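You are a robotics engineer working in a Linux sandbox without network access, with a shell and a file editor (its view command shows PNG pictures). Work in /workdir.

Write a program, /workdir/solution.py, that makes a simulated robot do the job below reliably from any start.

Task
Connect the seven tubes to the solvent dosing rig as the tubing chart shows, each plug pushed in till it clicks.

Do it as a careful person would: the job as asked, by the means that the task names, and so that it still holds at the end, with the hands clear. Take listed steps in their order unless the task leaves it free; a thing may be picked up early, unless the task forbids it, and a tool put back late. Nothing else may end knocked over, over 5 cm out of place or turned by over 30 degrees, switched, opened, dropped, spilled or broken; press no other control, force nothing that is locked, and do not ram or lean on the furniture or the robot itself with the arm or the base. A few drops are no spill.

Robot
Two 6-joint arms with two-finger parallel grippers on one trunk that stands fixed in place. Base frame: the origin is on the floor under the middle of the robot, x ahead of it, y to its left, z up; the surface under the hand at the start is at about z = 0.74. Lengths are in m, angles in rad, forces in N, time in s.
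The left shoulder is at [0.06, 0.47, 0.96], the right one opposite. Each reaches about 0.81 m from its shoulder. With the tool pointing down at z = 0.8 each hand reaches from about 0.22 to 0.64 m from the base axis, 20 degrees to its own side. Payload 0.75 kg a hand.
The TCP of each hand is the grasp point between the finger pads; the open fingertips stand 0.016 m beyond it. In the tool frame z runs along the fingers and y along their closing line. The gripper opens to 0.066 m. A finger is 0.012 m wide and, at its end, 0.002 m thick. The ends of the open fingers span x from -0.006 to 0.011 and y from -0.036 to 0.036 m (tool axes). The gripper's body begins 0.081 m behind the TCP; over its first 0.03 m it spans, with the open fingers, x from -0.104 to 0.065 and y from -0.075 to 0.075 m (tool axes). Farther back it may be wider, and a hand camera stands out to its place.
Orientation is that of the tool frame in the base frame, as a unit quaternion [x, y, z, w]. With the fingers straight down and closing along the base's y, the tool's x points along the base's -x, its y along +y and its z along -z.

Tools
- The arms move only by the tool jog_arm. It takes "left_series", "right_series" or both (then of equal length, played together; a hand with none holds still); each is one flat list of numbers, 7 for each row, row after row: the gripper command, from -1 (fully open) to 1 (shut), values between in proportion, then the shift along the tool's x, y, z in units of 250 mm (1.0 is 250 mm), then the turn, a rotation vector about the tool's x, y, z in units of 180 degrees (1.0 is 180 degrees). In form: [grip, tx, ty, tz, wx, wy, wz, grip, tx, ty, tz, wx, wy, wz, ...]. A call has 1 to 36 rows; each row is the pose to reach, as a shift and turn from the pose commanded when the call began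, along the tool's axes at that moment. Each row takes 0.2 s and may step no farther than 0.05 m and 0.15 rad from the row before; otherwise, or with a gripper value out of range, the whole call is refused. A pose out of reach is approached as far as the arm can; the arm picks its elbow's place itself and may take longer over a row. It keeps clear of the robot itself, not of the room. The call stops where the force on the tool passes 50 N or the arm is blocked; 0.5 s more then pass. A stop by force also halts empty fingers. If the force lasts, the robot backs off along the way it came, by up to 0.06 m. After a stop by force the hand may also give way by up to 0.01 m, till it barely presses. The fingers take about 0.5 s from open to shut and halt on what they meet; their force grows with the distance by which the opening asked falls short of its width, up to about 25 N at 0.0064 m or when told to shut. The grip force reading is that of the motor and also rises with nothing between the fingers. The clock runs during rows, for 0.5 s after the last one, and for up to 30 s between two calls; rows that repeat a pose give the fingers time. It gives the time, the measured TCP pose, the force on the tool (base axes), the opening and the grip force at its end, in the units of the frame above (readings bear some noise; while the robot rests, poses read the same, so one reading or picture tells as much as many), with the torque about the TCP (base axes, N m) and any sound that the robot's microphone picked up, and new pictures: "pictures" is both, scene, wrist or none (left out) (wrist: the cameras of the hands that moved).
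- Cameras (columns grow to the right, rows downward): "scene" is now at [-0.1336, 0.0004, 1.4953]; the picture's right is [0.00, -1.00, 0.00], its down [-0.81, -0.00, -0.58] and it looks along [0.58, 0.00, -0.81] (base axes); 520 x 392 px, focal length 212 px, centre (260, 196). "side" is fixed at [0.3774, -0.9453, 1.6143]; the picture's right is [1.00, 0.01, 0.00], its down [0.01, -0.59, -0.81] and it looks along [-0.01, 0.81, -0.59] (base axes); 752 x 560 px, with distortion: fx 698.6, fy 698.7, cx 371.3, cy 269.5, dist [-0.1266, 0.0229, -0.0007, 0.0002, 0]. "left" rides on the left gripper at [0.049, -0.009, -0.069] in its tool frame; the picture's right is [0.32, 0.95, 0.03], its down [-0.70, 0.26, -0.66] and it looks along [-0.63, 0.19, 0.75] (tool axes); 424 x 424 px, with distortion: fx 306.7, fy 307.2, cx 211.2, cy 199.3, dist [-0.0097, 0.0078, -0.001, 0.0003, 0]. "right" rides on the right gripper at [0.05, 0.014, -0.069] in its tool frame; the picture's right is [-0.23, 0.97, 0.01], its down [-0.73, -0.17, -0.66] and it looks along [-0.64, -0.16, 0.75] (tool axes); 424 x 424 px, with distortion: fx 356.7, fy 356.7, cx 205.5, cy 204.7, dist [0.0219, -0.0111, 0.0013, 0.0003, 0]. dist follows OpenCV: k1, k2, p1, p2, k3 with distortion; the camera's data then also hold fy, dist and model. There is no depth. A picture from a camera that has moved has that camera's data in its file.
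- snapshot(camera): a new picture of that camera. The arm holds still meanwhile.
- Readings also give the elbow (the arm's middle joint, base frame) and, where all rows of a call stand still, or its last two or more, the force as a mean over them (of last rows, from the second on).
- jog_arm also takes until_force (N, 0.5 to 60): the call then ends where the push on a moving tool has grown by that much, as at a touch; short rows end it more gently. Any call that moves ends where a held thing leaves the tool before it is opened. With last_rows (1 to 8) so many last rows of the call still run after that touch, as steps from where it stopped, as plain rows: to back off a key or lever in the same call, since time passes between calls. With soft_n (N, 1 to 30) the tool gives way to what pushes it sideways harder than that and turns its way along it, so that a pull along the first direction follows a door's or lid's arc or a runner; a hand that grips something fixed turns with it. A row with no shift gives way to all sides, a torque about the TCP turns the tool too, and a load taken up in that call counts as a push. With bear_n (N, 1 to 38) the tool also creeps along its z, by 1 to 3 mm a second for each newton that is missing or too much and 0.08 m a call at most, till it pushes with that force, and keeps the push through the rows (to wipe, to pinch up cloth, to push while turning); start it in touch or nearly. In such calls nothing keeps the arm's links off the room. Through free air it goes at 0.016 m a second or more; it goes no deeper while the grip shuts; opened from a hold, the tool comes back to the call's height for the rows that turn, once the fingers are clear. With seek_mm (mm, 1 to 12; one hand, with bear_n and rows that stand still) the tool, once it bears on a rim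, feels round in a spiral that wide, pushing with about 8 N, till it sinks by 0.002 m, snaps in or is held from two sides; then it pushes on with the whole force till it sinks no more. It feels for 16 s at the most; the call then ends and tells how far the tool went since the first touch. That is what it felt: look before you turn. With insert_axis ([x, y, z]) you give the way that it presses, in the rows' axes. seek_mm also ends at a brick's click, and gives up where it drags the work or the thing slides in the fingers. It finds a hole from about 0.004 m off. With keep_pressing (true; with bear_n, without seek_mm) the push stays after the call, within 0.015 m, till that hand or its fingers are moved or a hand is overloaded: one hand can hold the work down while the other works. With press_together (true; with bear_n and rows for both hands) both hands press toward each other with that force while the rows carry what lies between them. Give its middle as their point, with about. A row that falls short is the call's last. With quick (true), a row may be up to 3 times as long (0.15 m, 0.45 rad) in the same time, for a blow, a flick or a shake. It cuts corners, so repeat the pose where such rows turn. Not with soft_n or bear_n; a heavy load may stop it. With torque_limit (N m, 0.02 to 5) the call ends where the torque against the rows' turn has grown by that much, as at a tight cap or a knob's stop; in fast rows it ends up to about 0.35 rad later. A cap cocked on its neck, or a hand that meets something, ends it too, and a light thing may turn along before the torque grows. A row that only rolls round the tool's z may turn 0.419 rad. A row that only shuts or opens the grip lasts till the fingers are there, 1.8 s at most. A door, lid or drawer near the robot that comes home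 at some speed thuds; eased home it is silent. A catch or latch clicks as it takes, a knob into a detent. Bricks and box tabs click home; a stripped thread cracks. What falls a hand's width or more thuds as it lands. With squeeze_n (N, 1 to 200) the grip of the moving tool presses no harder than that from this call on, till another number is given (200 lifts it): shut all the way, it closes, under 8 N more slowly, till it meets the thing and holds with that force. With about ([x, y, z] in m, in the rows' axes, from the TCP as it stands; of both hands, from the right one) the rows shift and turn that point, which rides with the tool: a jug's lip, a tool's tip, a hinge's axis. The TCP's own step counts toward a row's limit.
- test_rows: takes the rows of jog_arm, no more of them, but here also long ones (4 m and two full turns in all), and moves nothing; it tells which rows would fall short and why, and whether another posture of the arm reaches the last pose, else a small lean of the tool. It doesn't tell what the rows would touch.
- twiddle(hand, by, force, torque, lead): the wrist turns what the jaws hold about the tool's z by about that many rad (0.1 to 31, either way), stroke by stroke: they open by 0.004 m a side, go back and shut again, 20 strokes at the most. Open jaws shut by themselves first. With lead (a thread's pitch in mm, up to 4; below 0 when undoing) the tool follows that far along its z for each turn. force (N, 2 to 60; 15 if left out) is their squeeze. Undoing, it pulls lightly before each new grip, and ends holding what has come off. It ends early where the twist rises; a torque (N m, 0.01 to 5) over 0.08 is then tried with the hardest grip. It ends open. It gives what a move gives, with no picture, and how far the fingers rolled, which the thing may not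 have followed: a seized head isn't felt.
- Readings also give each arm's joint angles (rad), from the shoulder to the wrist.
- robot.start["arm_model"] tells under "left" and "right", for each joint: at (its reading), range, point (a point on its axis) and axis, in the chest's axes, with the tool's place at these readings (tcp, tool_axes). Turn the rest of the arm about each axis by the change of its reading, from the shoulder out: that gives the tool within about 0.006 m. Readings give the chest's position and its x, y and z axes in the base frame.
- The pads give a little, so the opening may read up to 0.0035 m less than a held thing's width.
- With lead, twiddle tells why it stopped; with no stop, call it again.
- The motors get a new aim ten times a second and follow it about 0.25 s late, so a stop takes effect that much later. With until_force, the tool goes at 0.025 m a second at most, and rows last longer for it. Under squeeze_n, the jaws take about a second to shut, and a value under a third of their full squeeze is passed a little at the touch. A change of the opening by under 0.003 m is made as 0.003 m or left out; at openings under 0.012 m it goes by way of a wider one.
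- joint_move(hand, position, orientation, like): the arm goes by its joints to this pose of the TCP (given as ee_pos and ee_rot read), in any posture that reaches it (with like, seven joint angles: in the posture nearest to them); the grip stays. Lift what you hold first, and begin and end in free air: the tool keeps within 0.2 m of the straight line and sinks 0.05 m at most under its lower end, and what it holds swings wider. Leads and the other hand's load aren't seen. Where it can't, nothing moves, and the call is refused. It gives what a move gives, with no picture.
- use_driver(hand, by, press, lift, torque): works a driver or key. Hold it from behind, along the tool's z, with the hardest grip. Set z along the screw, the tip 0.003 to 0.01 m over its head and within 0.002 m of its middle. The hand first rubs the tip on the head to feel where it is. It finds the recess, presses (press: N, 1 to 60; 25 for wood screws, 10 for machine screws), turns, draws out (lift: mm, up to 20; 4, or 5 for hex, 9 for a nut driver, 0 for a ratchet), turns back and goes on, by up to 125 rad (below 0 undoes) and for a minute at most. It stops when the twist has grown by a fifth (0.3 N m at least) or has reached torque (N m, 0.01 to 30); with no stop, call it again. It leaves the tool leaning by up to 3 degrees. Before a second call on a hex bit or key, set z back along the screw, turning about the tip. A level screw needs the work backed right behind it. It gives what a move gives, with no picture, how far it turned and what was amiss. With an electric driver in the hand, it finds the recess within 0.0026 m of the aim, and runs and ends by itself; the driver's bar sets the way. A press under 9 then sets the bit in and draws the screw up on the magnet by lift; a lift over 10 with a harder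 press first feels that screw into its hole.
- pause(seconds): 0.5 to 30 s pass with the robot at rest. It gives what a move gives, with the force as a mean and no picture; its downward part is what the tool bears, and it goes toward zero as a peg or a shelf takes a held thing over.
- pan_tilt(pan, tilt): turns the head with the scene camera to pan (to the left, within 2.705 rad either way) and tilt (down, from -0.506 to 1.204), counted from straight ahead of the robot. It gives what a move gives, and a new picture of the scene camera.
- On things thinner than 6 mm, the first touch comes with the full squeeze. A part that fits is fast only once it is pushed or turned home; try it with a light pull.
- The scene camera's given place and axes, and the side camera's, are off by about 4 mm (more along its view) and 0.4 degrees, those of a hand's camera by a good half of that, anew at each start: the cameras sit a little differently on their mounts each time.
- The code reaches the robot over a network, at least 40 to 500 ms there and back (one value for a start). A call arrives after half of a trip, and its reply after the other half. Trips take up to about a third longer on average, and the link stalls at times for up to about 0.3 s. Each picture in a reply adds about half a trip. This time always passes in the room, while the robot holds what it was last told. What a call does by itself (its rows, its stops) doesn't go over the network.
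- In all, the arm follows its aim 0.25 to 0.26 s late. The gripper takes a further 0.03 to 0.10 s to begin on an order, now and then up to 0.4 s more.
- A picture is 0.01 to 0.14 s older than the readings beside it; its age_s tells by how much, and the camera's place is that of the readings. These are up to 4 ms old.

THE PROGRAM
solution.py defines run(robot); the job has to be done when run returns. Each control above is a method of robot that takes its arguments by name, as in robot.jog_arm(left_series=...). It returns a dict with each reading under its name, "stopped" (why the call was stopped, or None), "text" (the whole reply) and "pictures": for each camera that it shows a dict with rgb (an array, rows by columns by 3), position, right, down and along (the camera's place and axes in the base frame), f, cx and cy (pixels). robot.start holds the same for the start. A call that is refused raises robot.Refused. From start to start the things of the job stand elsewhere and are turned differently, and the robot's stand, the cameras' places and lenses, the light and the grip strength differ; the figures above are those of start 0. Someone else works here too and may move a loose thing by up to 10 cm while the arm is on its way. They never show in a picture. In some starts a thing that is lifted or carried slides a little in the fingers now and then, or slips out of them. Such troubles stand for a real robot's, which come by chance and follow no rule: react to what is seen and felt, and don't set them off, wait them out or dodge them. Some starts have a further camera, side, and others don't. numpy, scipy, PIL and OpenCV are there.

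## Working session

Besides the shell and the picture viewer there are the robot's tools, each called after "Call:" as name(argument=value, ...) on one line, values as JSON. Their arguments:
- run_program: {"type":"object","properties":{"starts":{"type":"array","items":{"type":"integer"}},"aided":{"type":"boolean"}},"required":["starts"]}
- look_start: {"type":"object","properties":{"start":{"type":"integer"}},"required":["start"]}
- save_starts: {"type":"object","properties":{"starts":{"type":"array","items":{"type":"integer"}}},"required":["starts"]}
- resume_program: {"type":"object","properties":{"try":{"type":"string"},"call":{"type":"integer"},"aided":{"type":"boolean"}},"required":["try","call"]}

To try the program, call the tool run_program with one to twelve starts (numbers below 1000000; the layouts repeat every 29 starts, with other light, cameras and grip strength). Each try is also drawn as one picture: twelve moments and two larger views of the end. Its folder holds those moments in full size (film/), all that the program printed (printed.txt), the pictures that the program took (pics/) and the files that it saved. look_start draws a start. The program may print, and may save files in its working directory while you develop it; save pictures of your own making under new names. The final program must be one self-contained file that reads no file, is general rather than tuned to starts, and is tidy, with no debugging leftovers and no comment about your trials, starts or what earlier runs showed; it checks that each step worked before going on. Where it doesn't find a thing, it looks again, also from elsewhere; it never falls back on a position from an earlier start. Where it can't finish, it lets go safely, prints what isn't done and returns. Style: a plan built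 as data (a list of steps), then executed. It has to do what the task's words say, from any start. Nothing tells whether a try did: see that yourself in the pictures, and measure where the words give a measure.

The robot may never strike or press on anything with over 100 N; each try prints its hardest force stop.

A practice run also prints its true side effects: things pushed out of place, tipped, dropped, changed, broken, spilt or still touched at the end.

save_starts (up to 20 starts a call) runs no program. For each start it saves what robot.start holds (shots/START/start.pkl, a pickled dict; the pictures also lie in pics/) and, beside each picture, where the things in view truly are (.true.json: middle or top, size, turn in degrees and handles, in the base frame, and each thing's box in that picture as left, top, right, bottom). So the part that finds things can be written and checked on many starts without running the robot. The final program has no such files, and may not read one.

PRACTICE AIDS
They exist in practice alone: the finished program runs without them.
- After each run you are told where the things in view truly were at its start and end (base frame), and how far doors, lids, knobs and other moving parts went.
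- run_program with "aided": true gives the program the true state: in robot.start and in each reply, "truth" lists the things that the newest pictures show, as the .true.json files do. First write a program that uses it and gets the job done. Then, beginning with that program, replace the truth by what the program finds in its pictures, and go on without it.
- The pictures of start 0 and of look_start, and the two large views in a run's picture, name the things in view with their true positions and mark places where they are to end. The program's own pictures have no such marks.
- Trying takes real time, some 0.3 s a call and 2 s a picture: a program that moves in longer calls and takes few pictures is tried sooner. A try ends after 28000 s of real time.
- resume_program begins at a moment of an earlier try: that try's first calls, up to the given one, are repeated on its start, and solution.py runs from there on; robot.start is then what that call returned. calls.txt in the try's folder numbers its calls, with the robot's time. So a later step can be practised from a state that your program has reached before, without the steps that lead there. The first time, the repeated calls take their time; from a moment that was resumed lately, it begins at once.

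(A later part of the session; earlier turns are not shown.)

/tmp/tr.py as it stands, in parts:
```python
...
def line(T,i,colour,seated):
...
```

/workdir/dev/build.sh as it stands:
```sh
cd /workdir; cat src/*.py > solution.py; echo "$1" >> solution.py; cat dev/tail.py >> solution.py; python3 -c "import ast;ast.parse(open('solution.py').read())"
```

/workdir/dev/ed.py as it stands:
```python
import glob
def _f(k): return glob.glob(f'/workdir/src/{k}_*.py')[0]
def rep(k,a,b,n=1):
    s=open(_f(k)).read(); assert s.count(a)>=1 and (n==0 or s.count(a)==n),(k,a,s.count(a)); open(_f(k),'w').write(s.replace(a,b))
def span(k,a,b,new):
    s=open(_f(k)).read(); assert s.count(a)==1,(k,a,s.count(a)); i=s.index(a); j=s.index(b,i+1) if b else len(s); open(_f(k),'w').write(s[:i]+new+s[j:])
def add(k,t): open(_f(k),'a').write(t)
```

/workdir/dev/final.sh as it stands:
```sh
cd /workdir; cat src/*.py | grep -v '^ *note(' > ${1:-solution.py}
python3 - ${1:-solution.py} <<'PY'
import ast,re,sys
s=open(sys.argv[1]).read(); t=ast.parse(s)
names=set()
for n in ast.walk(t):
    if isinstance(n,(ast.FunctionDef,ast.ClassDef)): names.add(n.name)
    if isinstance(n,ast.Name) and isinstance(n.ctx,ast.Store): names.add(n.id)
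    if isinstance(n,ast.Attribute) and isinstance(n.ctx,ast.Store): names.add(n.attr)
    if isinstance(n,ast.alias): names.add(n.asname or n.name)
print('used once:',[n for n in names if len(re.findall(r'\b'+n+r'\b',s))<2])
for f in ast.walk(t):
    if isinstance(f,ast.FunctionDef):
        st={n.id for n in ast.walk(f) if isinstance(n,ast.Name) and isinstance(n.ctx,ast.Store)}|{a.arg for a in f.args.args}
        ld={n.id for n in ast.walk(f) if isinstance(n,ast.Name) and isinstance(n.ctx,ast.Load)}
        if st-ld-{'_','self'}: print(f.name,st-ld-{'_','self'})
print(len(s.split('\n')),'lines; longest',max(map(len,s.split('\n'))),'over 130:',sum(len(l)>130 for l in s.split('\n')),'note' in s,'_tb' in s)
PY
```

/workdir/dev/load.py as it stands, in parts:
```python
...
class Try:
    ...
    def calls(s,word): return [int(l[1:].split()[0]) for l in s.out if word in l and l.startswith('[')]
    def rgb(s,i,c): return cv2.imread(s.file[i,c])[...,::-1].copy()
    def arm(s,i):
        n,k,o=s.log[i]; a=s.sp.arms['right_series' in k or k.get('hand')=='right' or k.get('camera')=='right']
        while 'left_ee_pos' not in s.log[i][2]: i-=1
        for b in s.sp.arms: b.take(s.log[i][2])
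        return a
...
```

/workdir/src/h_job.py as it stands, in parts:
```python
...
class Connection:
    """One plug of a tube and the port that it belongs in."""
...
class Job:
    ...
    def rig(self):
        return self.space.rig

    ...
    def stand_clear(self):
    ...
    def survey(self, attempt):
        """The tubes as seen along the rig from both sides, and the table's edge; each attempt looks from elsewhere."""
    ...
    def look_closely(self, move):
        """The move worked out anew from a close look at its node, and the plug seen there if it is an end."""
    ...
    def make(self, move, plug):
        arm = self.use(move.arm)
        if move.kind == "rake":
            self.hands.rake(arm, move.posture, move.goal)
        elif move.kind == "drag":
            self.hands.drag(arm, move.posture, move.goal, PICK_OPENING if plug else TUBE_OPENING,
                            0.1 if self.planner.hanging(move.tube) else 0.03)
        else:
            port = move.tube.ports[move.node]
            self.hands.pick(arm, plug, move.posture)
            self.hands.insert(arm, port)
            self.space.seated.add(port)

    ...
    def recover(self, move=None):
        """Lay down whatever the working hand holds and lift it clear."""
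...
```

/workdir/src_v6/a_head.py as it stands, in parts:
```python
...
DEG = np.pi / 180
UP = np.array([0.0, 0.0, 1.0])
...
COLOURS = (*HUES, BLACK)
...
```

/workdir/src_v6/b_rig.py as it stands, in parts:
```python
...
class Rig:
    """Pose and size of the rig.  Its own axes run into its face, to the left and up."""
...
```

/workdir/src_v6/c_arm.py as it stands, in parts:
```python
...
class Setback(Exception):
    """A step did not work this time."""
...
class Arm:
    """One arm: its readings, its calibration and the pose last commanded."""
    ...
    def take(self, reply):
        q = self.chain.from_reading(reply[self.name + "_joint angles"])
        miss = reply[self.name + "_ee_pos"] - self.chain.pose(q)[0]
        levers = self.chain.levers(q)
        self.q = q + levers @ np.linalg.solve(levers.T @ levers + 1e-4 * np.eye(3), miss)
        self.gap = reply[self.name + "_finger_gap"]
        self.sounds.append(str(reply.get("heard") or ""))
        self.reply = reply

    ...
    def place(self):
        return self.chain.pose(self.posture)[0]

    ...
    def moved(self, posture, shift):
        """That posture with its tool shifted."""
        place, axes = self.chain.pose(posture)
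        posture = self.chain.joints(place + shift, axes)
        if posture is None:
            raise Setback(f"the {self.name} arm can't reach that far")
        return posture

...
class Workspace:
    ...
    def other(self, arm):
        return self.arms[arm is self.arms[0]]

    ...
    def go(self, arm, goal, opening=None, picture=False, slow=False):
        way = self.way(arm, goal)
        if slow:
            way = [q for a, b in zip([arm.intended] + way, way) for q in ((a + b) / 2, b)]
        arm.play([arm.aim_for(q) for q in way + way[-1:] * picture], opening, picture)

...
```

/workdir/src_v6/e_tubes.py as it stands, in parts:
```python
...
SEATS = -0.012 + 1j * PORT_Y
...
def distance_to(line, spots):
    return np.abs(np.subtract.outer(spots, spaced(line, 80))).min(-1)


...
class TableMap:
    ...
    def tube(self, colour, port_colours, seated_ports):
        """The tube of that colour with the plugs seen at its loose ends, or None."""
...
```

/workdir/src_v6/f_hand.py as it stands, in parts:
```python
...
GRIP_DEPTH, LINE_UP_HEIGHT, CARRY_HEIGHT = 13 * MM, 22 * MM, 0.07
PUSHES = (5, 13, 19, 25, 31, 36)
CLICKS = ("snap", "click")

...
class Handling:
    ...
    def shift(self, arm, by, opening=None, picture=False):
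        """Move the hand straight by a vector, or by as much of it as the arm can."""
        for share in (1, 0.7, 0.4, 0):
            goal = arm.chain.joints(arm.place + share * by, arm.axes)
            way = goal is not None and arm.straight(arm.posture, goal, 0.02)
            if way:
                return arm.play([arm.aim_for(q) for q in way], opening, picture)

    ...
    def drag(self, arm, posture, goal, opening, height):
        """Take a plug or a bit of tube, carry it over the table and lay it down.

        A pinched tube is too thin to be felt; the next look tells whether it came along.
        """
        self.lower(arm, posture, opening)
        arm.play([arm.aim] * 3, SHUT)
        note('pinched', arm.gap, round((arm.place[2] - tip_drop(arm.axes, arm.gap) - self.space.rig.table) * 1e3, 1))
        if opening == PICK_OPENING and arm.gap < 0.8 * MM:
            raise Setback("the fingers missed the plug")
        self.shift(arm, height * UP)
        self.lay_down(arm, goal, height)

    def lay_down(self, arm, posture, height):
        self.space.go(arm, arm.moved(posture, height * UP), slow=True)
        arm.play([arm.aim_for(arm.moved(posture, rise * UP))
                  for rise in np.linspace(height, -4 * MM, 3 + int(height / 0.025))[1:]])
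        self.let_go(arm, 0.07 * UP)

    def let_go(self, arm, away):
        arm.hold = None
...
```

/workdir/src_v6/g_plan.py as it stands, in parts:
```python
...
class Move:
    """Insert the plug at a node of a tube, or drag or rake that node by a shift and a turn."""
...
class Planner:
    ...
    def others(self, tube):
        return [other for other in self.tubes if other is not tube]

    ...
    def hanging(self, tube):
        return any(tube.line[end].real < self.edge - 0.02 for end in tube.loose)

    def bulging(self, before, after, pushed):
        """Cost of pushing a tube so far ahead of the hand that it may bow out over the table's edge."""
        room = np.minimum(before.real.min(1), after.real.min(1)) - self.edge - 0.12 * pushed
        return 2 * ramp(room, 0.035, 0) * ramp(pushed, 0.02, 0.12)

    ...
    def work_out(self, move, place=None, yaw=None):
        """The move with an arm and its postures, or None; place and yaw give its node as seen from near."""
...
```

```bash
cd /workdir; cat > /tmp/a.py <<'E'
exec(open('dev/load.py').read())
names=[os.path.basename(d) for d in sorted(glob.glob('runs/016_*')+glob.glob('runs/015_*')+glob.glob('runs/014_*')+glob.glob('runs/020_*')+glob.glob('runs/021_*'))]
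out=[]
for name in names:
    try: t=Try(name)
    except Exception as e: continue
    kind=None; marks=[]
    for l in t.out:
        if not l.startswith('['): continue
        try: i=int(l[1:].split()[0])
        except: continue
        if 'MOVE' in l: kind=l.split('MOVE')[1].split()[0]
        if 'pinched' in l: marks+= [(j,kind,j-i) for j in range(i+1,i+6)]
        if 'gripped' in l: marks+= [(j,kind,j-i) for j in range(i+1,i+4)]
        if 'raked' in l: marks+= [(j,kind,j-i) for j in range(i,i+2)]
        if 'slack' in l: marks+= [(j,'leave',j-i) for j in range(i+2,i+4)]
    for j,kind,d in marks:
        if j>=len(t.log) or t.log[j][0]!='jog_arm': continue
        a=t.arm(j); F=np.array(t.log[j][2][a.name+'_wrist_force'])
        out.append((round(np.linalg.norm(F),1),name,j,kind,d,F.tolist(),a.gap))
out.sort(reverse=True)
print(len(out), np.percentile([o[0] for o in out],[50,90,99,99.5]))
for o in out[:32]: print(*o)
E
python3 /tmp/a.py | cut -c1-200
```

```text
4609 [ 3.     5.7   13.092 17.192]
30.8 014_start16 531 drag 3 [-8.7, -1.5, 29.5] 0.0112
30.7 015_start18 363 drag 3 [-11.1, -5.1, 28.2] 0.0116
29.2 021_start3106 114 drag 2 [18.6, 22.4, -1.7] 0.0015
27.5 016_start296 317 drag 3 [-7.6, -9.0, 24.9] 0.0111
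26.0 021_start3106 116 drag 4 [16.6, 19.7, 3.7] 0.015
24.8 015_start18 415 drag 3 [-7.1, 3.6, 23.5] 0.0026
23.7 014_start2 292 drag 3 [-4.8, -5.7, 22.5] 0.0118
23.3 021_start3106 115 drag 3 [14.6, 17.9, 2.7] 0.0015
22.3 014_start2 365 drag 3 [-7.3, -7.2, 19.8] 0.0115
21.5 014_start7 362 drag 4 [-11.7, 9.5, 15.3] 0.0178
21.1 015_start18 377 drag 3 [-5.8, -6.9, 19.1] 0.0116
19.9 014_start7 424 drag 1 [-4.9, 9.0, 17.1] 0.0186
19.9 014_start7 398 drag 1 [-6.0, 7.9, 17.3] 0.0189
19.9 014_start14 387 drag 4 [-1.1, -2.7, 19.7] 0.02
19.4 014_start7 91 drag 1 [-6.1, 7.4, 16.9] 0.0186
19.3 014_start7 446 drag 1 [0.0, 9.2, 17.0] 0.0186
19.0 016_start296 318 drag 4 [-3.6, -2.9, 18.4] 0.0206
18.8 014_start7 294 drag 1 [-3.2, 8.9, 16.3] 0.0186
18.5 014_start7 435 drag 1 [-4.6, 6.8, 16.6] 0.0189
17.8 014_start16 233 drag 4 [17.3, 0.8, 4.1] 0.0168
17.5 015_start22 202 drag 2 [16.9, -4.4, -1.1] 0.002
17.5 014_start16 368 drag 3 [-2.5, -6.4, 16.1] 0.0116
17.4 014_start16 583 drag 3 [-3.8, 4.8, 16.3] 0.003
17.2 014_start11 213 drag 3 [-7.8, -6.1, 14.1] 0.0116
17.0 014_start16 231 drag 2 [16.9, -2.0, -1.0] 0.0026
16.7 014_start11 373 drag 3 [-3.4, 2.5, 16.2] 0.0116
16.6 014_start7 460 drag 4 [-10.4, 8.0, 10.2] 0.0186
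16.6 014_start14 386 drag 3 [-2.1, -3.8, 16.0] 0.0116
16.5 015_start22 204 drag 4 [16.0, -2.9, 3.0] 0.019
16.5 014_start16 545 drag 3 [-2.6, -2.9, 16.0] 0.0112
15.8 014_start16 232 drag 3 [15.2, 1.2, 4.3] 0.0026
15.7 021_start3106 117 drag 5 [11.2, 8.0, -7.6] 0.0176
```

```bash
cd /workdir; cat > /tmp/a.py <<'E'
exec(open('dev/load.py').read())
names=[os.path.basename(d) for d in sorted(glob.glob('runs/016_*')+glob.glob('runs/015_*')+glob.glob('runs/014_*')+glob.glob('runs/013_*')+glob.glob('runs/020_*')+glob.glob('runs/021_*'))]
out=[]
for name in names:
    try: t=Try(name)
    except Exception as e: continue
    kind=None; marks=[]
    lines=None; cross={}
    for n in t.notes:
        if n[1]=='survey': lines=n[2].get('lines'); seated=n[2].get('seated')
        if n[1]=='MOVE' and 'shift' in n[2] and lines:
            way=n[2]['spot']+n[2]['shift']*np.linspace(0,1,30)
            fast=[l for c,l in lines.items() if min(abs(l[e]-SEATS).min() for e in (0,-1))<0.004 and abs(l-n[2]['spot']).min()>1e-6]
            cross[n[0]]=min([distance_to(l,way).min() for l in fast],default=1)
    for l in t.out:
        if not l.startswith('['): continue
        try: i=int(l[1:].split()[0])
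        except: continue
        if 'MOVE' in l: kind=l.split('MOVE')[1].split()[0]; c=cross.get(i,cross.get(i+1,9))
        if 'pinched' in l: marks+= [(i+2,kind,c)]
        if 'gripped' in l: marks+= [(i+2,kind,c)]
        if 'raked' in l: marks+= [(i,kind,c)]
    for j,kind,c in marks:
        if j>=len(t.log) or t.log[j][0]!='jog_arm': continue
        a=t.arm(j); F=np.array(t.log[j][2][a.name+'_wrist_force'])
        out.append((round(np.linalg.norm(F[:2]),1),name,j,kind,round(c,3),F.tolist(),a.gap,round((a.place[2]-t.rig.table)*1e3)))
out.sort(reverse=True)
for k in ('drag','insert','rake'):
    o2=[o for o in out if o[3]==k]
    print(k,len(o2), np.percentile([o[0] for o in o2],[50,90,97,99]), 'near a fast tube',sum(o[4]<0.02 for o in o2))
    for o in o2[:8]: print('  ',*o)
print([ (o[0],o[1][:3],o[3],o[4]) for o in out if o[3]!='insert' and o[4]<0.02])
E
python3 /tmp/a.py | sed 's/np.float64//g' | cut -c1-2500; grep -n "class Tube" -A42 src/e_tubes.py
```

```text
drag 409 [ 3.    4.7   7.1  13.38] near a fast tube 25
   29.1 021_start3106 114 drag 0.002 [18.6, 22.4, -1.7] 0.0015 63
   19.1 013_start7 462 drag 0.034 [19.0, 1.8, -4.0] 0.0019 54
   17.5 015_start22 202 drag 0.001 [16.9, -4.4, -1.1] 0.002 55
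   17.0 014_start16 231 drag 0.001 [16.9, -2.0, -1.0] 0.0026 52
   13.7 013_start7 138 drag 0.004 [13.5, -2.2, -1.0] 0.0032 54
   9.7 014_start2 206 drag 0.001 [-2.0, -9.5, 0.7] 0.0025 64
   8.8 013_start23 338 drag 0.088 [8.2, -3.3, -2.0] 0.0015 41
   8.3 016_start516 421 drag 0.189 [-4.6, -6.9, 0.2] 0.0018 65
insert 709 [3.4   5.4   6.3   6.792] near a fast tube 6
   8.3 013_start12 397 insert 0.159 [2.9, -7.8, -1.7] 0.02 76
   7.6 015_start25 45 insert 1 [-5.1, 5.7, 0.2] 0.0111 90
   7.5 013_start12 85 insert 0.157 [-4.6, -5.9, 0.0] 0.0109 88
   7.4 013_start26 253 insert 0.452 [-5.2, -5.3, 0.0] 0.0118 91
   7.2 020_start4744 420 insert 0.058 [-5.2, -5.0, 0.0] 0.0114 91
   7.2 013_start7 524 insert 0.063 [-4.8, -5.3, 0.1] 0.0108 88
   6.9 015_start19 189 insert 0.044 [4.1, 5.5, -1.3] 0.0111 78
   6.8 015_start1 159 insert 0.075 [3.5, -5.8, -3.0] 0.0117 79
rake 28 [4.6   6.22  7.419 7.473] near a fast tube 0
   7.5 013_start23 71 rake 1 [6.6, 3.5, 2.0] 0.0 18
   7.4 013_start26 273 rake 0.024 [6.5, -3.5, 0.9] 0.0 20
   6.5 015_start19 30 rake 1 [5.8, 2.9, 3.3] 0.0 22
   6.1 013_start26 31 rake 1 [6.1, 0.7, 0.5] 0.0 20
   6.0 013_start23 37 rake 1 [5.6, 2.2, 1.0] 0.0 14
   5.7 015_start25 136 rake 0.05 [5.0, -2.7, 1.3] 0.0 20
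   5.7 013_start27 158 rake 0.057 [5.7, 0.2, 1.1] 0.0 20
   5.6 016_start516 31 rake 1 [5.1, 2.3, 2.8] 0.0 17
[((29.1), '021', 'drag', (0.002)), ((17.5), '015', 'drag', (0.001)), ((17.0), '014', 'drag', (0.001)), ((13.7), '013', 'drag', (0.004)), ((9.7), '014', 'drag', (0.001)), ((6.5), '016', 'drag', (0.001)), ((5.8), '016', 'drag', (0.001)), ((5.8), '013', 'drag', (0.001)), ((4.9), '015', 'drag', (0.002)), ((4.5), '014', 'drag', (0.001)), ((4.0), '014', 'drag', (0.001)), ((3.9), '015', 'drag', (0.002)), ((3.8), '016', 'drag', (0.002)), ((3.7), '014', 'drag', (0.013)), ((3.6), '014', 'drag', (0.002)), ((3.5), '013', 'drag', (0.002)), ((3.2), '020', 'drag', (0.014)), ((3.0), '014', 'drag', (0.004)), ((3.0), '013', 'drag', (0.008)), ((2.6), '016', 'drag', (0.0)), ((2.5), '013', 'drag', (0.017)), ((2.2), '014', 'drag', (0.003)), ((2.0), '020', 'drag', (0.017)), ((0.4), '013', 'drag', (0.002)), ((0.1), '014', 'drag', (0.007))]
15:class Tube:
16-    """A tube as last seen.  Its ports and its loose plugs are keyed by end node; node 0 has the left port."""
17-    colour: str
18-    line: np.ndarray
19-    ports: dict
20-    plugs: dict
21-    seated: list
22-
23-    @property
24-    def loose(self):
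25-        return [end for end in ENDS if end not in self.seated]
26-
27-    @cached_property
28-    def loop(self):
29-        """Its line once both ends are in."""
30-        return loop_between(self.ports) if self.loose else self.line
31-
32-
33-def flat(rig, place):
34-    x, y, _ = rig.local(place)
35-    return complex(x, y)
36-
37-
38-def raised(rig, spots, height):
39-    """Points in the base frame at a height over places on the table."""
40-    return rig.at(np.stack([np.real(spots), np.imag(spots), np.full(np.shape(spots), height - PORT_OVER_TABLE)], -1))
41-
42-
43-def spaced(line, count):
44-    along = np.r_[0, np.cumsum(np.abs(np.diff(line)))]
45-    return np.interp(np.linspace(0, along[-1], count), along, line)
46-
47-
48-def length(line):
49-    return np.abs(np.diff(line)).sum(-1)
50-
51-
52-def distance_to(line, spots):
53-    return np.abs(np.subtract.outer(spots, spaced(line, 80))).min(-1)
54-
55-
56-def loop_between(ports):
57-    """About how a tube hangs between its two ports."""
```

```bash
cd /workdir; cat > /tmp/a.py <<'E'
exec(open('dev/load.py').read())
names=[os.path.basename(d) for d in sorted(glob.glob('runs/016_*')+glob.glob('runs/015_*')+glob.glob('runs/014_*')+glob.glob('runs/013_*')+glob.glob('runs/020_*')+glob.glob('runs/021_*'))]
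out=[]; mx=[]
for name in names:
    try: t=Try(name)
    except Exception as e: continue
    free={'left':[], 'right':[]}
    cal=max(n[0] for n in t.notes if n[1]=='cal')
    for i,(n,k,o) in enumerate(t.log[:cal+1]):
        if n=='jog_arm':
            s='right' if 'right_series' in k else 'left'; free[s].append(np.linalg.norm(o[s+'_wrist_force'][:2]))
    mx+=[max(v) for v in free.values()]
    for j in t.calls('pinched'):
        j+=2
        if j>=len(t.log) or t.log[j][0]!='jog_arm': continue
        a=t.arm(j); F=np.linalg.norm(t.log[j][2][a.name+'_wrist_force'][:2])
        out.append((round(F-max(free[a.name]),1),round(F,1),round(max(free[a.name]),1),name,j))
out.sort(reverse=True)
print(np.percentile(mx,[0,10,50,90,100]))
for o in out[:14]: print(*o)
E
python3 /tmp/a.py | sed 's/np.float64//g' | cut -c1-250
```

```text
[4.104 5.226 6.359 8.362 9.349]
24.5 29.1 4.6 021_start3106 114
13.3 19.1 5.8 013_start7 462
12.3 17.0 4.7 014_start16 231
11.1 17.5 6.4 015_start22 202
7.9 13.7 5.8 013_start7 138
1.6 8.8 7.2 013_start23 338
1.5 7.5 6.0 016_start516 253
1.5 7.5 6.0 016_start516 240
1.4 8.3 6.9 015_start18 46
1.3 9.7 8.4 014_start2 206
0.9 7.1 6.2 020_start2900 592
0.8 7.1 6.4 015_start22 232
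0.5 6.9 6.4 015_start5 103
0.2 6.6 6.4 015_start22 89
```

```bash
cd /workdir; cat > /tmp/e.py <<'E'
exec(open('dev/ed.py').read())
rep('f','''        self.shift(arm, height * UP)
        self.lay_down(arm, goal, height)

    def lay_down(self, arm, posture, height):
        self.space.go(arm, arm.moved(posture, height * UP), slow=True)
''','''        self.shift(arm, height * UP)
        self.lay_down(arm, goal, height, origin=posture)

    def lay_down(self, arm, posture, height, origin=None):
        """Carry what is held to a posture and let go; if it pulls taut there, it goes back to its origin."""
        self.space.go(arm, arm.moved(posture, height * UP), slow=True)
        if origin is not None and np.linalg.norm(arm.force[:2]) > TAUT_PULL:
            self.lay_down(arm, origin, height)
            raise Setback("it caught on a connected tube")
''')
rep('f','''PUSHES = (5, 13, 19, 25, 31, 36)
''','''PUSHES, TAUT_PULL = (5, 13, 19, 25, 31, 36), 12
''')
rep('c','''        self.gap = reply[self.name + "_finger_gap"]
''','''        self.gap, self.force = reply[self.name + "_finger_gap"], reply[self.name + "_wrist_force"]
''')
rep('g','''    def bulging(self, before, after, pushed):
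''','''    def drag_height(self, move):
        """A tube is dragged low, unless it has to come up over the table's edge or pass a connected tube."""
        if self.hanging(move.tube):
            return 0.1
        way = move.spot + move.shift * np.linspace(0, 1, 30)
        passes = any(distance_to(other.line, way).min() < 0.035 for other in self.others(move.tube) if other.seated)
        return CARRY_HEIGHT if passes else 0.03

    def bulging(self, before, after, pushed):
''')
rep('h','''                            0.1 if self.planner.hanging(move.tube) else 0.03)
''','''                            self.planner.drag_height(move))
''')
E
python3 /tmp/e.py && bash dev/build.sh ""; cat dev/tail.py; sed -n 100,125p runs/021_start3106/calls.txt | cut -c1-120
```

```text
# ==== DEV ====
import pickle as _pk, time as _tm, traceback as _tb
np.set_printoptions(precision=4, suppress=True, linewidth=200)
_OUT = open('out.txt', 'w'); _LOG = []; _NOTES = []
def note(*a, **k):
    print(f"[{len(_LOG)-1} {_LOG[-1][2].get('clock', '') if _LOG else ''}]", *a, file=_OUT, flush=True)
    if k: _NOTES.append((len(_LOG)-1, a[0], _pk.loads(_pk.dumps(k))))
class _Proxy:
    def __init__(s, r):
        s._r = r; s.start = r.start; s.Refused = r.Refused; s._keep('start', {}, r.start)
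    def _keep(s, n, k, o):
        _LOG.append((n, k, {**o, 'pictures': {c: {a: b for a, b in p.items() if a != 'rgb'} for c, p in (o.get('pictures') or {}).items()}}))
        if o.get('stopped') or o.get('heard'): note('   !!', n, o.get('stopped') or '', o.get('heard') or '')
    def __getattr__(s, n):
        def f(**k):
            try: o = getattr(s._r, n)(**k)
            except s.Refused as e: note('REFUSED', n, e); raise
            s._keep(n, k, o); return o
        return f
_run = run
def run(robot):
    try: _run(_Proxy(robot))
    except Exception: note(_tb.format_exc()); print(_tb.format_exc()[-600:])
    finally:
        note('cpu', _tm.process_time(), __import__('resource').getrusage(0).ru_maxrss); _pk.dump((_LOG, _NOTES), open('log.pkl', 'wb'))
100 272.9 s jog_arm
101 276.0 s jog_arm
102 277.2 s jog_arm
103 278.5 s jog_arm
104 280.1 s jog_arm
105 282.7 s jog_arm
106 285.1 s jog_arm
107 293.2 s jog_arm
108 298.9 s jog_arm
109 300.3 s jog_arm
110 301.8 s jog_arm
111 302.9 s jog_arm
112 304.4 s jog_arm
113 305.5 s jog_arm
114 308.2 s jog_arm
115 309.5 s jog_arm
116 315.4 s jog_arm
117 317.0 s jog_arm
118 318.4 s jog_arm
119 323.4 s jog_arm
120 325.5 s jog_arm
121 332.0 s jog_arm
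122 334.3 s jog_arm
123 337.5 s jog_arm
124 355.4 s jog_arm
125 359.8 s jog_arm
```

```bash
cd /workdir; ls -t dev | head -20; ls runs/019_start3722; tail -50 runs/019_start3722/solution.py 2>/dev/null | cut -c1-220
```

```text
final_v6.py
nose.py
t.py
ends.py
final_v5.py
final.sh
opts.py
crowd.py
top.py
retrace.py
regress.py
replan.py
tail.py
brief.py
pushes.py
holdset.py
held.py
cut.py
load.py
ins.py
calls.txt
film
film.png
log.pkl
out.txt
pics
printed.txt
solution.py
    def depths():
        for yaw in (0,-0.45,0.45):
            v=sp.look(arm, rig.port(3)-0.015*rig.inward, 0.18, rig.yaw+yaw, 10*DEG)
            print('depths', yaw, [round(1e3*(seat_depth(v,rig,job.connections[p].colour,p) or 0),1) for p in (3,4)])
    def grip(depth):
        pitch=28*DEG; axes=tool_axes(rig.yaw,pitch,H.port_roll(arm,3,pitch) or 0.0)
        middle=rig.port(3)+(depth-PIN_TIP*rig.scale)*rig.inward
        H.lower(arm, arm.chain.joints(middle-GRIP_DEPTH*axes[:,2],axes), 22*MM, press=0)
        arm.play([arm.aim]*3, SHUT)
        arm.hold=Hold('yellow',(middle-arm.place)@arm.axes*(1,0,1),pitch)
        return Feeler(H,arm,3)
    depths(); sp.seated.discard(3)
    f=grip(6*MM); print('push click', f.push(), f.pin(), [s for s in arm.sounds if s]); H.let_go(arm,0.05*(UP-0.3*rig.inward)); depths()
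    H.take_at_port(arm,'yellow',3,7*MM); print('pulled', [s for s in arm.sounds if s], arm.gap)
    H.insert(arm,3); depths(); sp.rest(arm)
_init = Arm.__init__
def _i(self, robot, name):
    import pickle
    s = pickle.load(open('/workdir/runs/018_start3722/log.pkl','rb'))[0][0][2]
    robot.start = {**s, **robot.start, 'pictures': {**(robot.start.get('pictures') or {}), **robot.snapshot(camera=name)['pictures']}}
    _init(self, robot, name)
Arm.__init__ = _i



# ==== DEV ====
import pickle as _pk, time as _tm, traceback as _tb
np.set_printoptions(precision=4, suppress=True, linewidth=200)
_OUT = open('out.txt', 'w'); _LOG = []; _NOTES = []
def note(*a, **k):
    print(f"[{len(_LOG)-1} {_LOG[-1][2].get('clock', '') if _LOG else ''}]", *a, file=_OUT, flush=True)
    if k: _NOTES.append((len(_LOG)-1, a[0], _pk.loads(_pk.dumps(k))))
class _Proxy:
    def __init__(s, r):
        s._r = r; s.start = r.start; s.Refused = r.Refused; s._keep('start', {}, r.start)
    def _keep(s, n, k, o):
        _LOG.append((n, k, {**o, 'pictures': {c: {a: b for a, b in p.items() if a != 'rgb'} for c, p in (o.get('pictures') or {}).items()}}))
        if o.get('stopped') or o.get('heard'): note('   !!', n, o.get('stopped') or '', o.get('heard') or '')
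    def __getattr__(s, n):
        def f(**k):
            try: o = getattr(s._r, n)(**k)
            except s.Refused as e: note('REFUSED', n, e); raise
            s._keep(n, k, o); return o
        return f
_run = run
def run(robot):
    try: _run(_Proxy(robot))
    except Exception: note(_tb.format_exc()); print(_tb.format_exc()[-600:])
    finally:
        note('cpu', _tm.process_time(), __import__('resource').getrusage(0).ru_maxrss); _pk.dump((_LOG, _NOTES), open('log.pkl', 'wb'))
```

```bash
cd /workdir; n=$(grep -n "^def run" runs/019_start3722/solution.py | sed -n 2p | cut -d: -f1); sed -n $((n-3)),$((n+14))p runs/019_start3722/solution.py | cut -c1-260
```

```text
            return job.give_up([name for name, _, _ in plan[done:]], trouble)
    print("All seven tubes are connected as the chart shows.")

def run(robot):
    import pickle
    job = Job(robot); sp = job.space
    c = [n for n in pickle.load(open('/workdir/runs/018_start3722/log.pkl','rb'))[1] if n[1]=='cal'][-1][2]
    sp.rig = rig = Rig(c['rig'])
    for a,e,f in zip(sp.arms,c['err'],c['fingers']): a.error=e; a.fingers=f
    job.connections=[Connection(dict(zip('roygbpk',COLOURS))[c],i) for i,c in enumerate('royyrobgpkkgbp')]
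    sp.seated=set(range(14)); job.stand_clear(); arm=sp.arms[0]; H=job.hands
    def depths():
        for yaw in (0,-0.45,0.45):
            v=sp.look(arm, rig.port(3)-0.015*rig.inward, 0.18, rig.yaw+yaw, 10*DEG)
            print('depths', yaw, [round(1e3*(seat_depth(v,rig,job.connections[p].colour,p) or 0),1) for p in (3,4)])
    def grip(depth):
        pitch=28*DEG; axes=tool_axes(rig.yaw,pitch,H.port_roll(arm,3,pitch) or 0.0)
        middle=rig.port(3)+(depth-PIN_TIP*rig.scale)*rig.inward
```

```bash
cd /workdir; cat > /tmp/h.py <<'E'
def run(robot):
    import pickle
    job = Job(robot); sp = job.space
    c = [n for n in pickle.load(open('/workdir/runs/021_start3106/log.pkl','rb'))[1] if n[1]=='cal'][-1][2]
    sp.rig = rig = Rig(c['rig'])
    for a,e,f in zip(sp.arms,c['err'],c['fingers']): a.error=e; a.fingers=f
    job.connections=[Connection(dict(zip('roygbpk',COLOURS))[c],i) for i,c in enumerate('royyrobgpkkgbp')]
    sp.seated={6,12}; job.stand_clear()
    proper=job.planner.drag_height
    for height in (lambda m:0.03, proper):
        job.planner.drag_height=height
        job.planner.tubes, job.planner.edge = job.survey(0)
        tube=[t for t in job.planner.tubes if t.colour=='black'][0]
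        move=job.planner.work_out(Move('drag',tube,14,complex(-0.14,-0.30)-tube.line[14],-12*DEG))
        print('spot',move.spot,'height',height(move))
        n=len(_LOG)
        try: job.make(*job.look_closely(move))
        except Setback as e: print('setback',e); job.recover(move)
        print([np.round(l[2]['right_wrist_force']).tolist() for l in _LOG[n:] if 'right_wrist_force' in l[2]])
    job.survey(0)
_init = Arm.__init__
def _i(self, robot, name):
    import pickle
    s = pickle.load(open('/workdir/runs/021_start3106/log.pkl','rb'))[0][0][2]
    robot.start = {**s, **robot.start, 'pictures': {**(robot.start.get('pictures') or {}), **robot.snapshot(camera=name)['pictures']}}
    _init(self, robot, name)
Arm.__init__ = _i
E
bash dev/build.sh "$(cat /tmp/h.py)"
```

```text
(no output)
```

Call:
resume_program(try="021_start3106", call=106, aided=true)

```text
start 3106: the program ran to its end; ended at 373 s after 34 calls; force stops 0; side effects: none; picture: runs/022_start3106/film.png
truly, at the start (base frame, m): red tube middle [0.349, 0.121, 0.734]; red tube plug middle [0.378, 0.348, 0.737], turned -8.0 degrees; red tube plug middle [0.361, -0.107, 0.737], turned 13.0 degrees; orange tube middle [0.226, 0.049, 0.734]; orange tube plug middle [0.252, 0.278, 0.737], turned -6.0 degrees; orange tube plug middle [0.201, -0.181, 0.737], turned -6.0 degrees; yellow tube middle [0.456, 0.165, 0.734]; yellow tube plug middle [0.489, 0.392, 0.737], turned -4.0 degrees; yellow tube plug middle [0.462, -0.059, 0.737], turned 13.0 degrees; green tube middle [0.29, 0.047, 0.734]; green tube plug middle [0.332, 0.273, 0.737], turned -11.0 degrees; green tube plug middle [0.302, -0.173, 0.737], turned 33.0 degrees; blue tube middle [0.41, 0.059, 0.735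]; blue tube plug middle [0.514, 0.221, 0.738], turned -61.0 degrees; blue tube plug middle [0.364, -0.15, 0.738], turned -37.0 degrees; purple tube middle [0.271, 0.17, 0.734]
truly, at the end (base frame, m): red tube middle [0.349, 0.121, 0.734]; red tube plug middle [0.378, 0.348, 0.737], turned -8.0 degrees; red tube plug middle [0.361, -0.107, 0.737], turned 13.0 degrees; orange tube middle [0.226, 0.049, 0.734]; orange tube plug middle [0.252, 0.278, 0.737], turned -6.0 degrees; orange tube plug middle [0.201, -0.181, 0.737], turned -6.0 degrees; yellow tube middle [0.456, 0.165, 0.734]; yellow tube plug middle [0.489, 0.392, 0.737], turned -4.0 degrees; yellow tube plug middle [0.462, -0.059, 0.737], turned 13.0 degrees; green tube middle [0.289, 0.048, 0.734]; green tube plug middle [0.332, 0.273, 0.737], turned -10.0 degrees; green tube plug middle [0.303, -0.173, 0.737], turned 29.0 degrees; blue tube middle [0.395, -0.037, 0.753]; blue tube plug middle [0.506, 0.116, 0.774], turned -93.0 degrees; blue tube plug middle [0.471, -0.167, 0.774], turned 88.0 degrees; purple tube middle [0.251, -0.05, 0.734]
spot (-0.09487608137037853-0.12061976067124805j) height 0.03
setback it caught on a connected tube
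[[-2.0, -4.0, -2.0], [-3.0, -6.0, -0.0], [-5.0, -5.0, 1.0], [-4.0, -6.0, 1.0], [-4.0, -5.0, 6.0], [-7.0, -9.0, 6.0], [5.0, 6.0, -2.0], [19.0, 23.0, -2.0], [-4.0, -5.0, 2.0], [-2.0, -4.0, 4.0], [-3.0, -5.0, 2.0], [1.0, 2.0, -2.0]]
spot (-0.06475060294324786-0.1282243373497482j) height 0.07
[[-3.0, -5.0, 1.0], [-4.0, -5.0, 1.0], [-4.0, -6.0, 1.0], [1.0, 1.0, 1.0], [0.0, 0.0, 3.0], [-1.0, -0.0, -2.0], [2.0, 3.0, -1.0], [-1.0, -2.0, 1.0], [-1.0, -1.0, 2.0], [-1.0, -0.0, -2.0]]
```

```bash
cd /workdir; bash dev/final.sh; rm -rf src_v7; cp -r src src_v7; cp solution.py dev/final_v7.py; grep -n -i -E "start [0-9]|trial|debug|earlier|run [0-9]|open\(|pickle" solution.py; sed -n 1,40p solution.py; md5sum solution.py
```

```text
used once: ['__str__']
1987 lines; longest 120 over 130: 0 False False
988:        """The table's front edge as seen in these views is added to edges, the list of earlier sightings."""
"""Connect the seven tubes to the solvent dosing rig as its tubing chart shows.

The rig's labels and ports serve to calibrate both arms, the chart gives the
plan, and every plug is then found, picked, eased into its port and pushed till
it clicks.  Lengths are in m, angles in rad, forces in N, places in the base frame.
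"""
from collections import Counter
from contextlib import suppress
from dataclasses import dataclass
from functools import cache, cached_property, reduce
from itertools import combinations, product

import cv2
import numpy as np
from scipy import ndimage
from scipy.optimize import least_squares
from scipy.signal import find_peaks
from scipy.sparse import csr_matrix
from scipy.sparse.csgraph import dijkstra
from scipy.spatial.transform import Rotation

MM = 1e-3
DEG = np.pi / 180
UP = np.array([0.0, 0.0, 1.0])
TABLE_GUESS = 0.74

HUES = {"red": (-18, 12), "orange": (14, 38), "yellow": (41, 72),
        "green": (90, 165), "blue": (195, 240), "purple": (250, 300)}
BLACK = "black"
COLOURS = (*HUES, BLACK)


# ------------------------------------------------------------------ geometry

def rot_y(a):
    c, s = np.cos(a), np.sin(a)
    return np.array([[c, 0, s], [0, 1, 0], [-s, 0, c]])


def rot_z(a):
eaf3c82da568f04dc51775cb3a5c2178  solution.py
```

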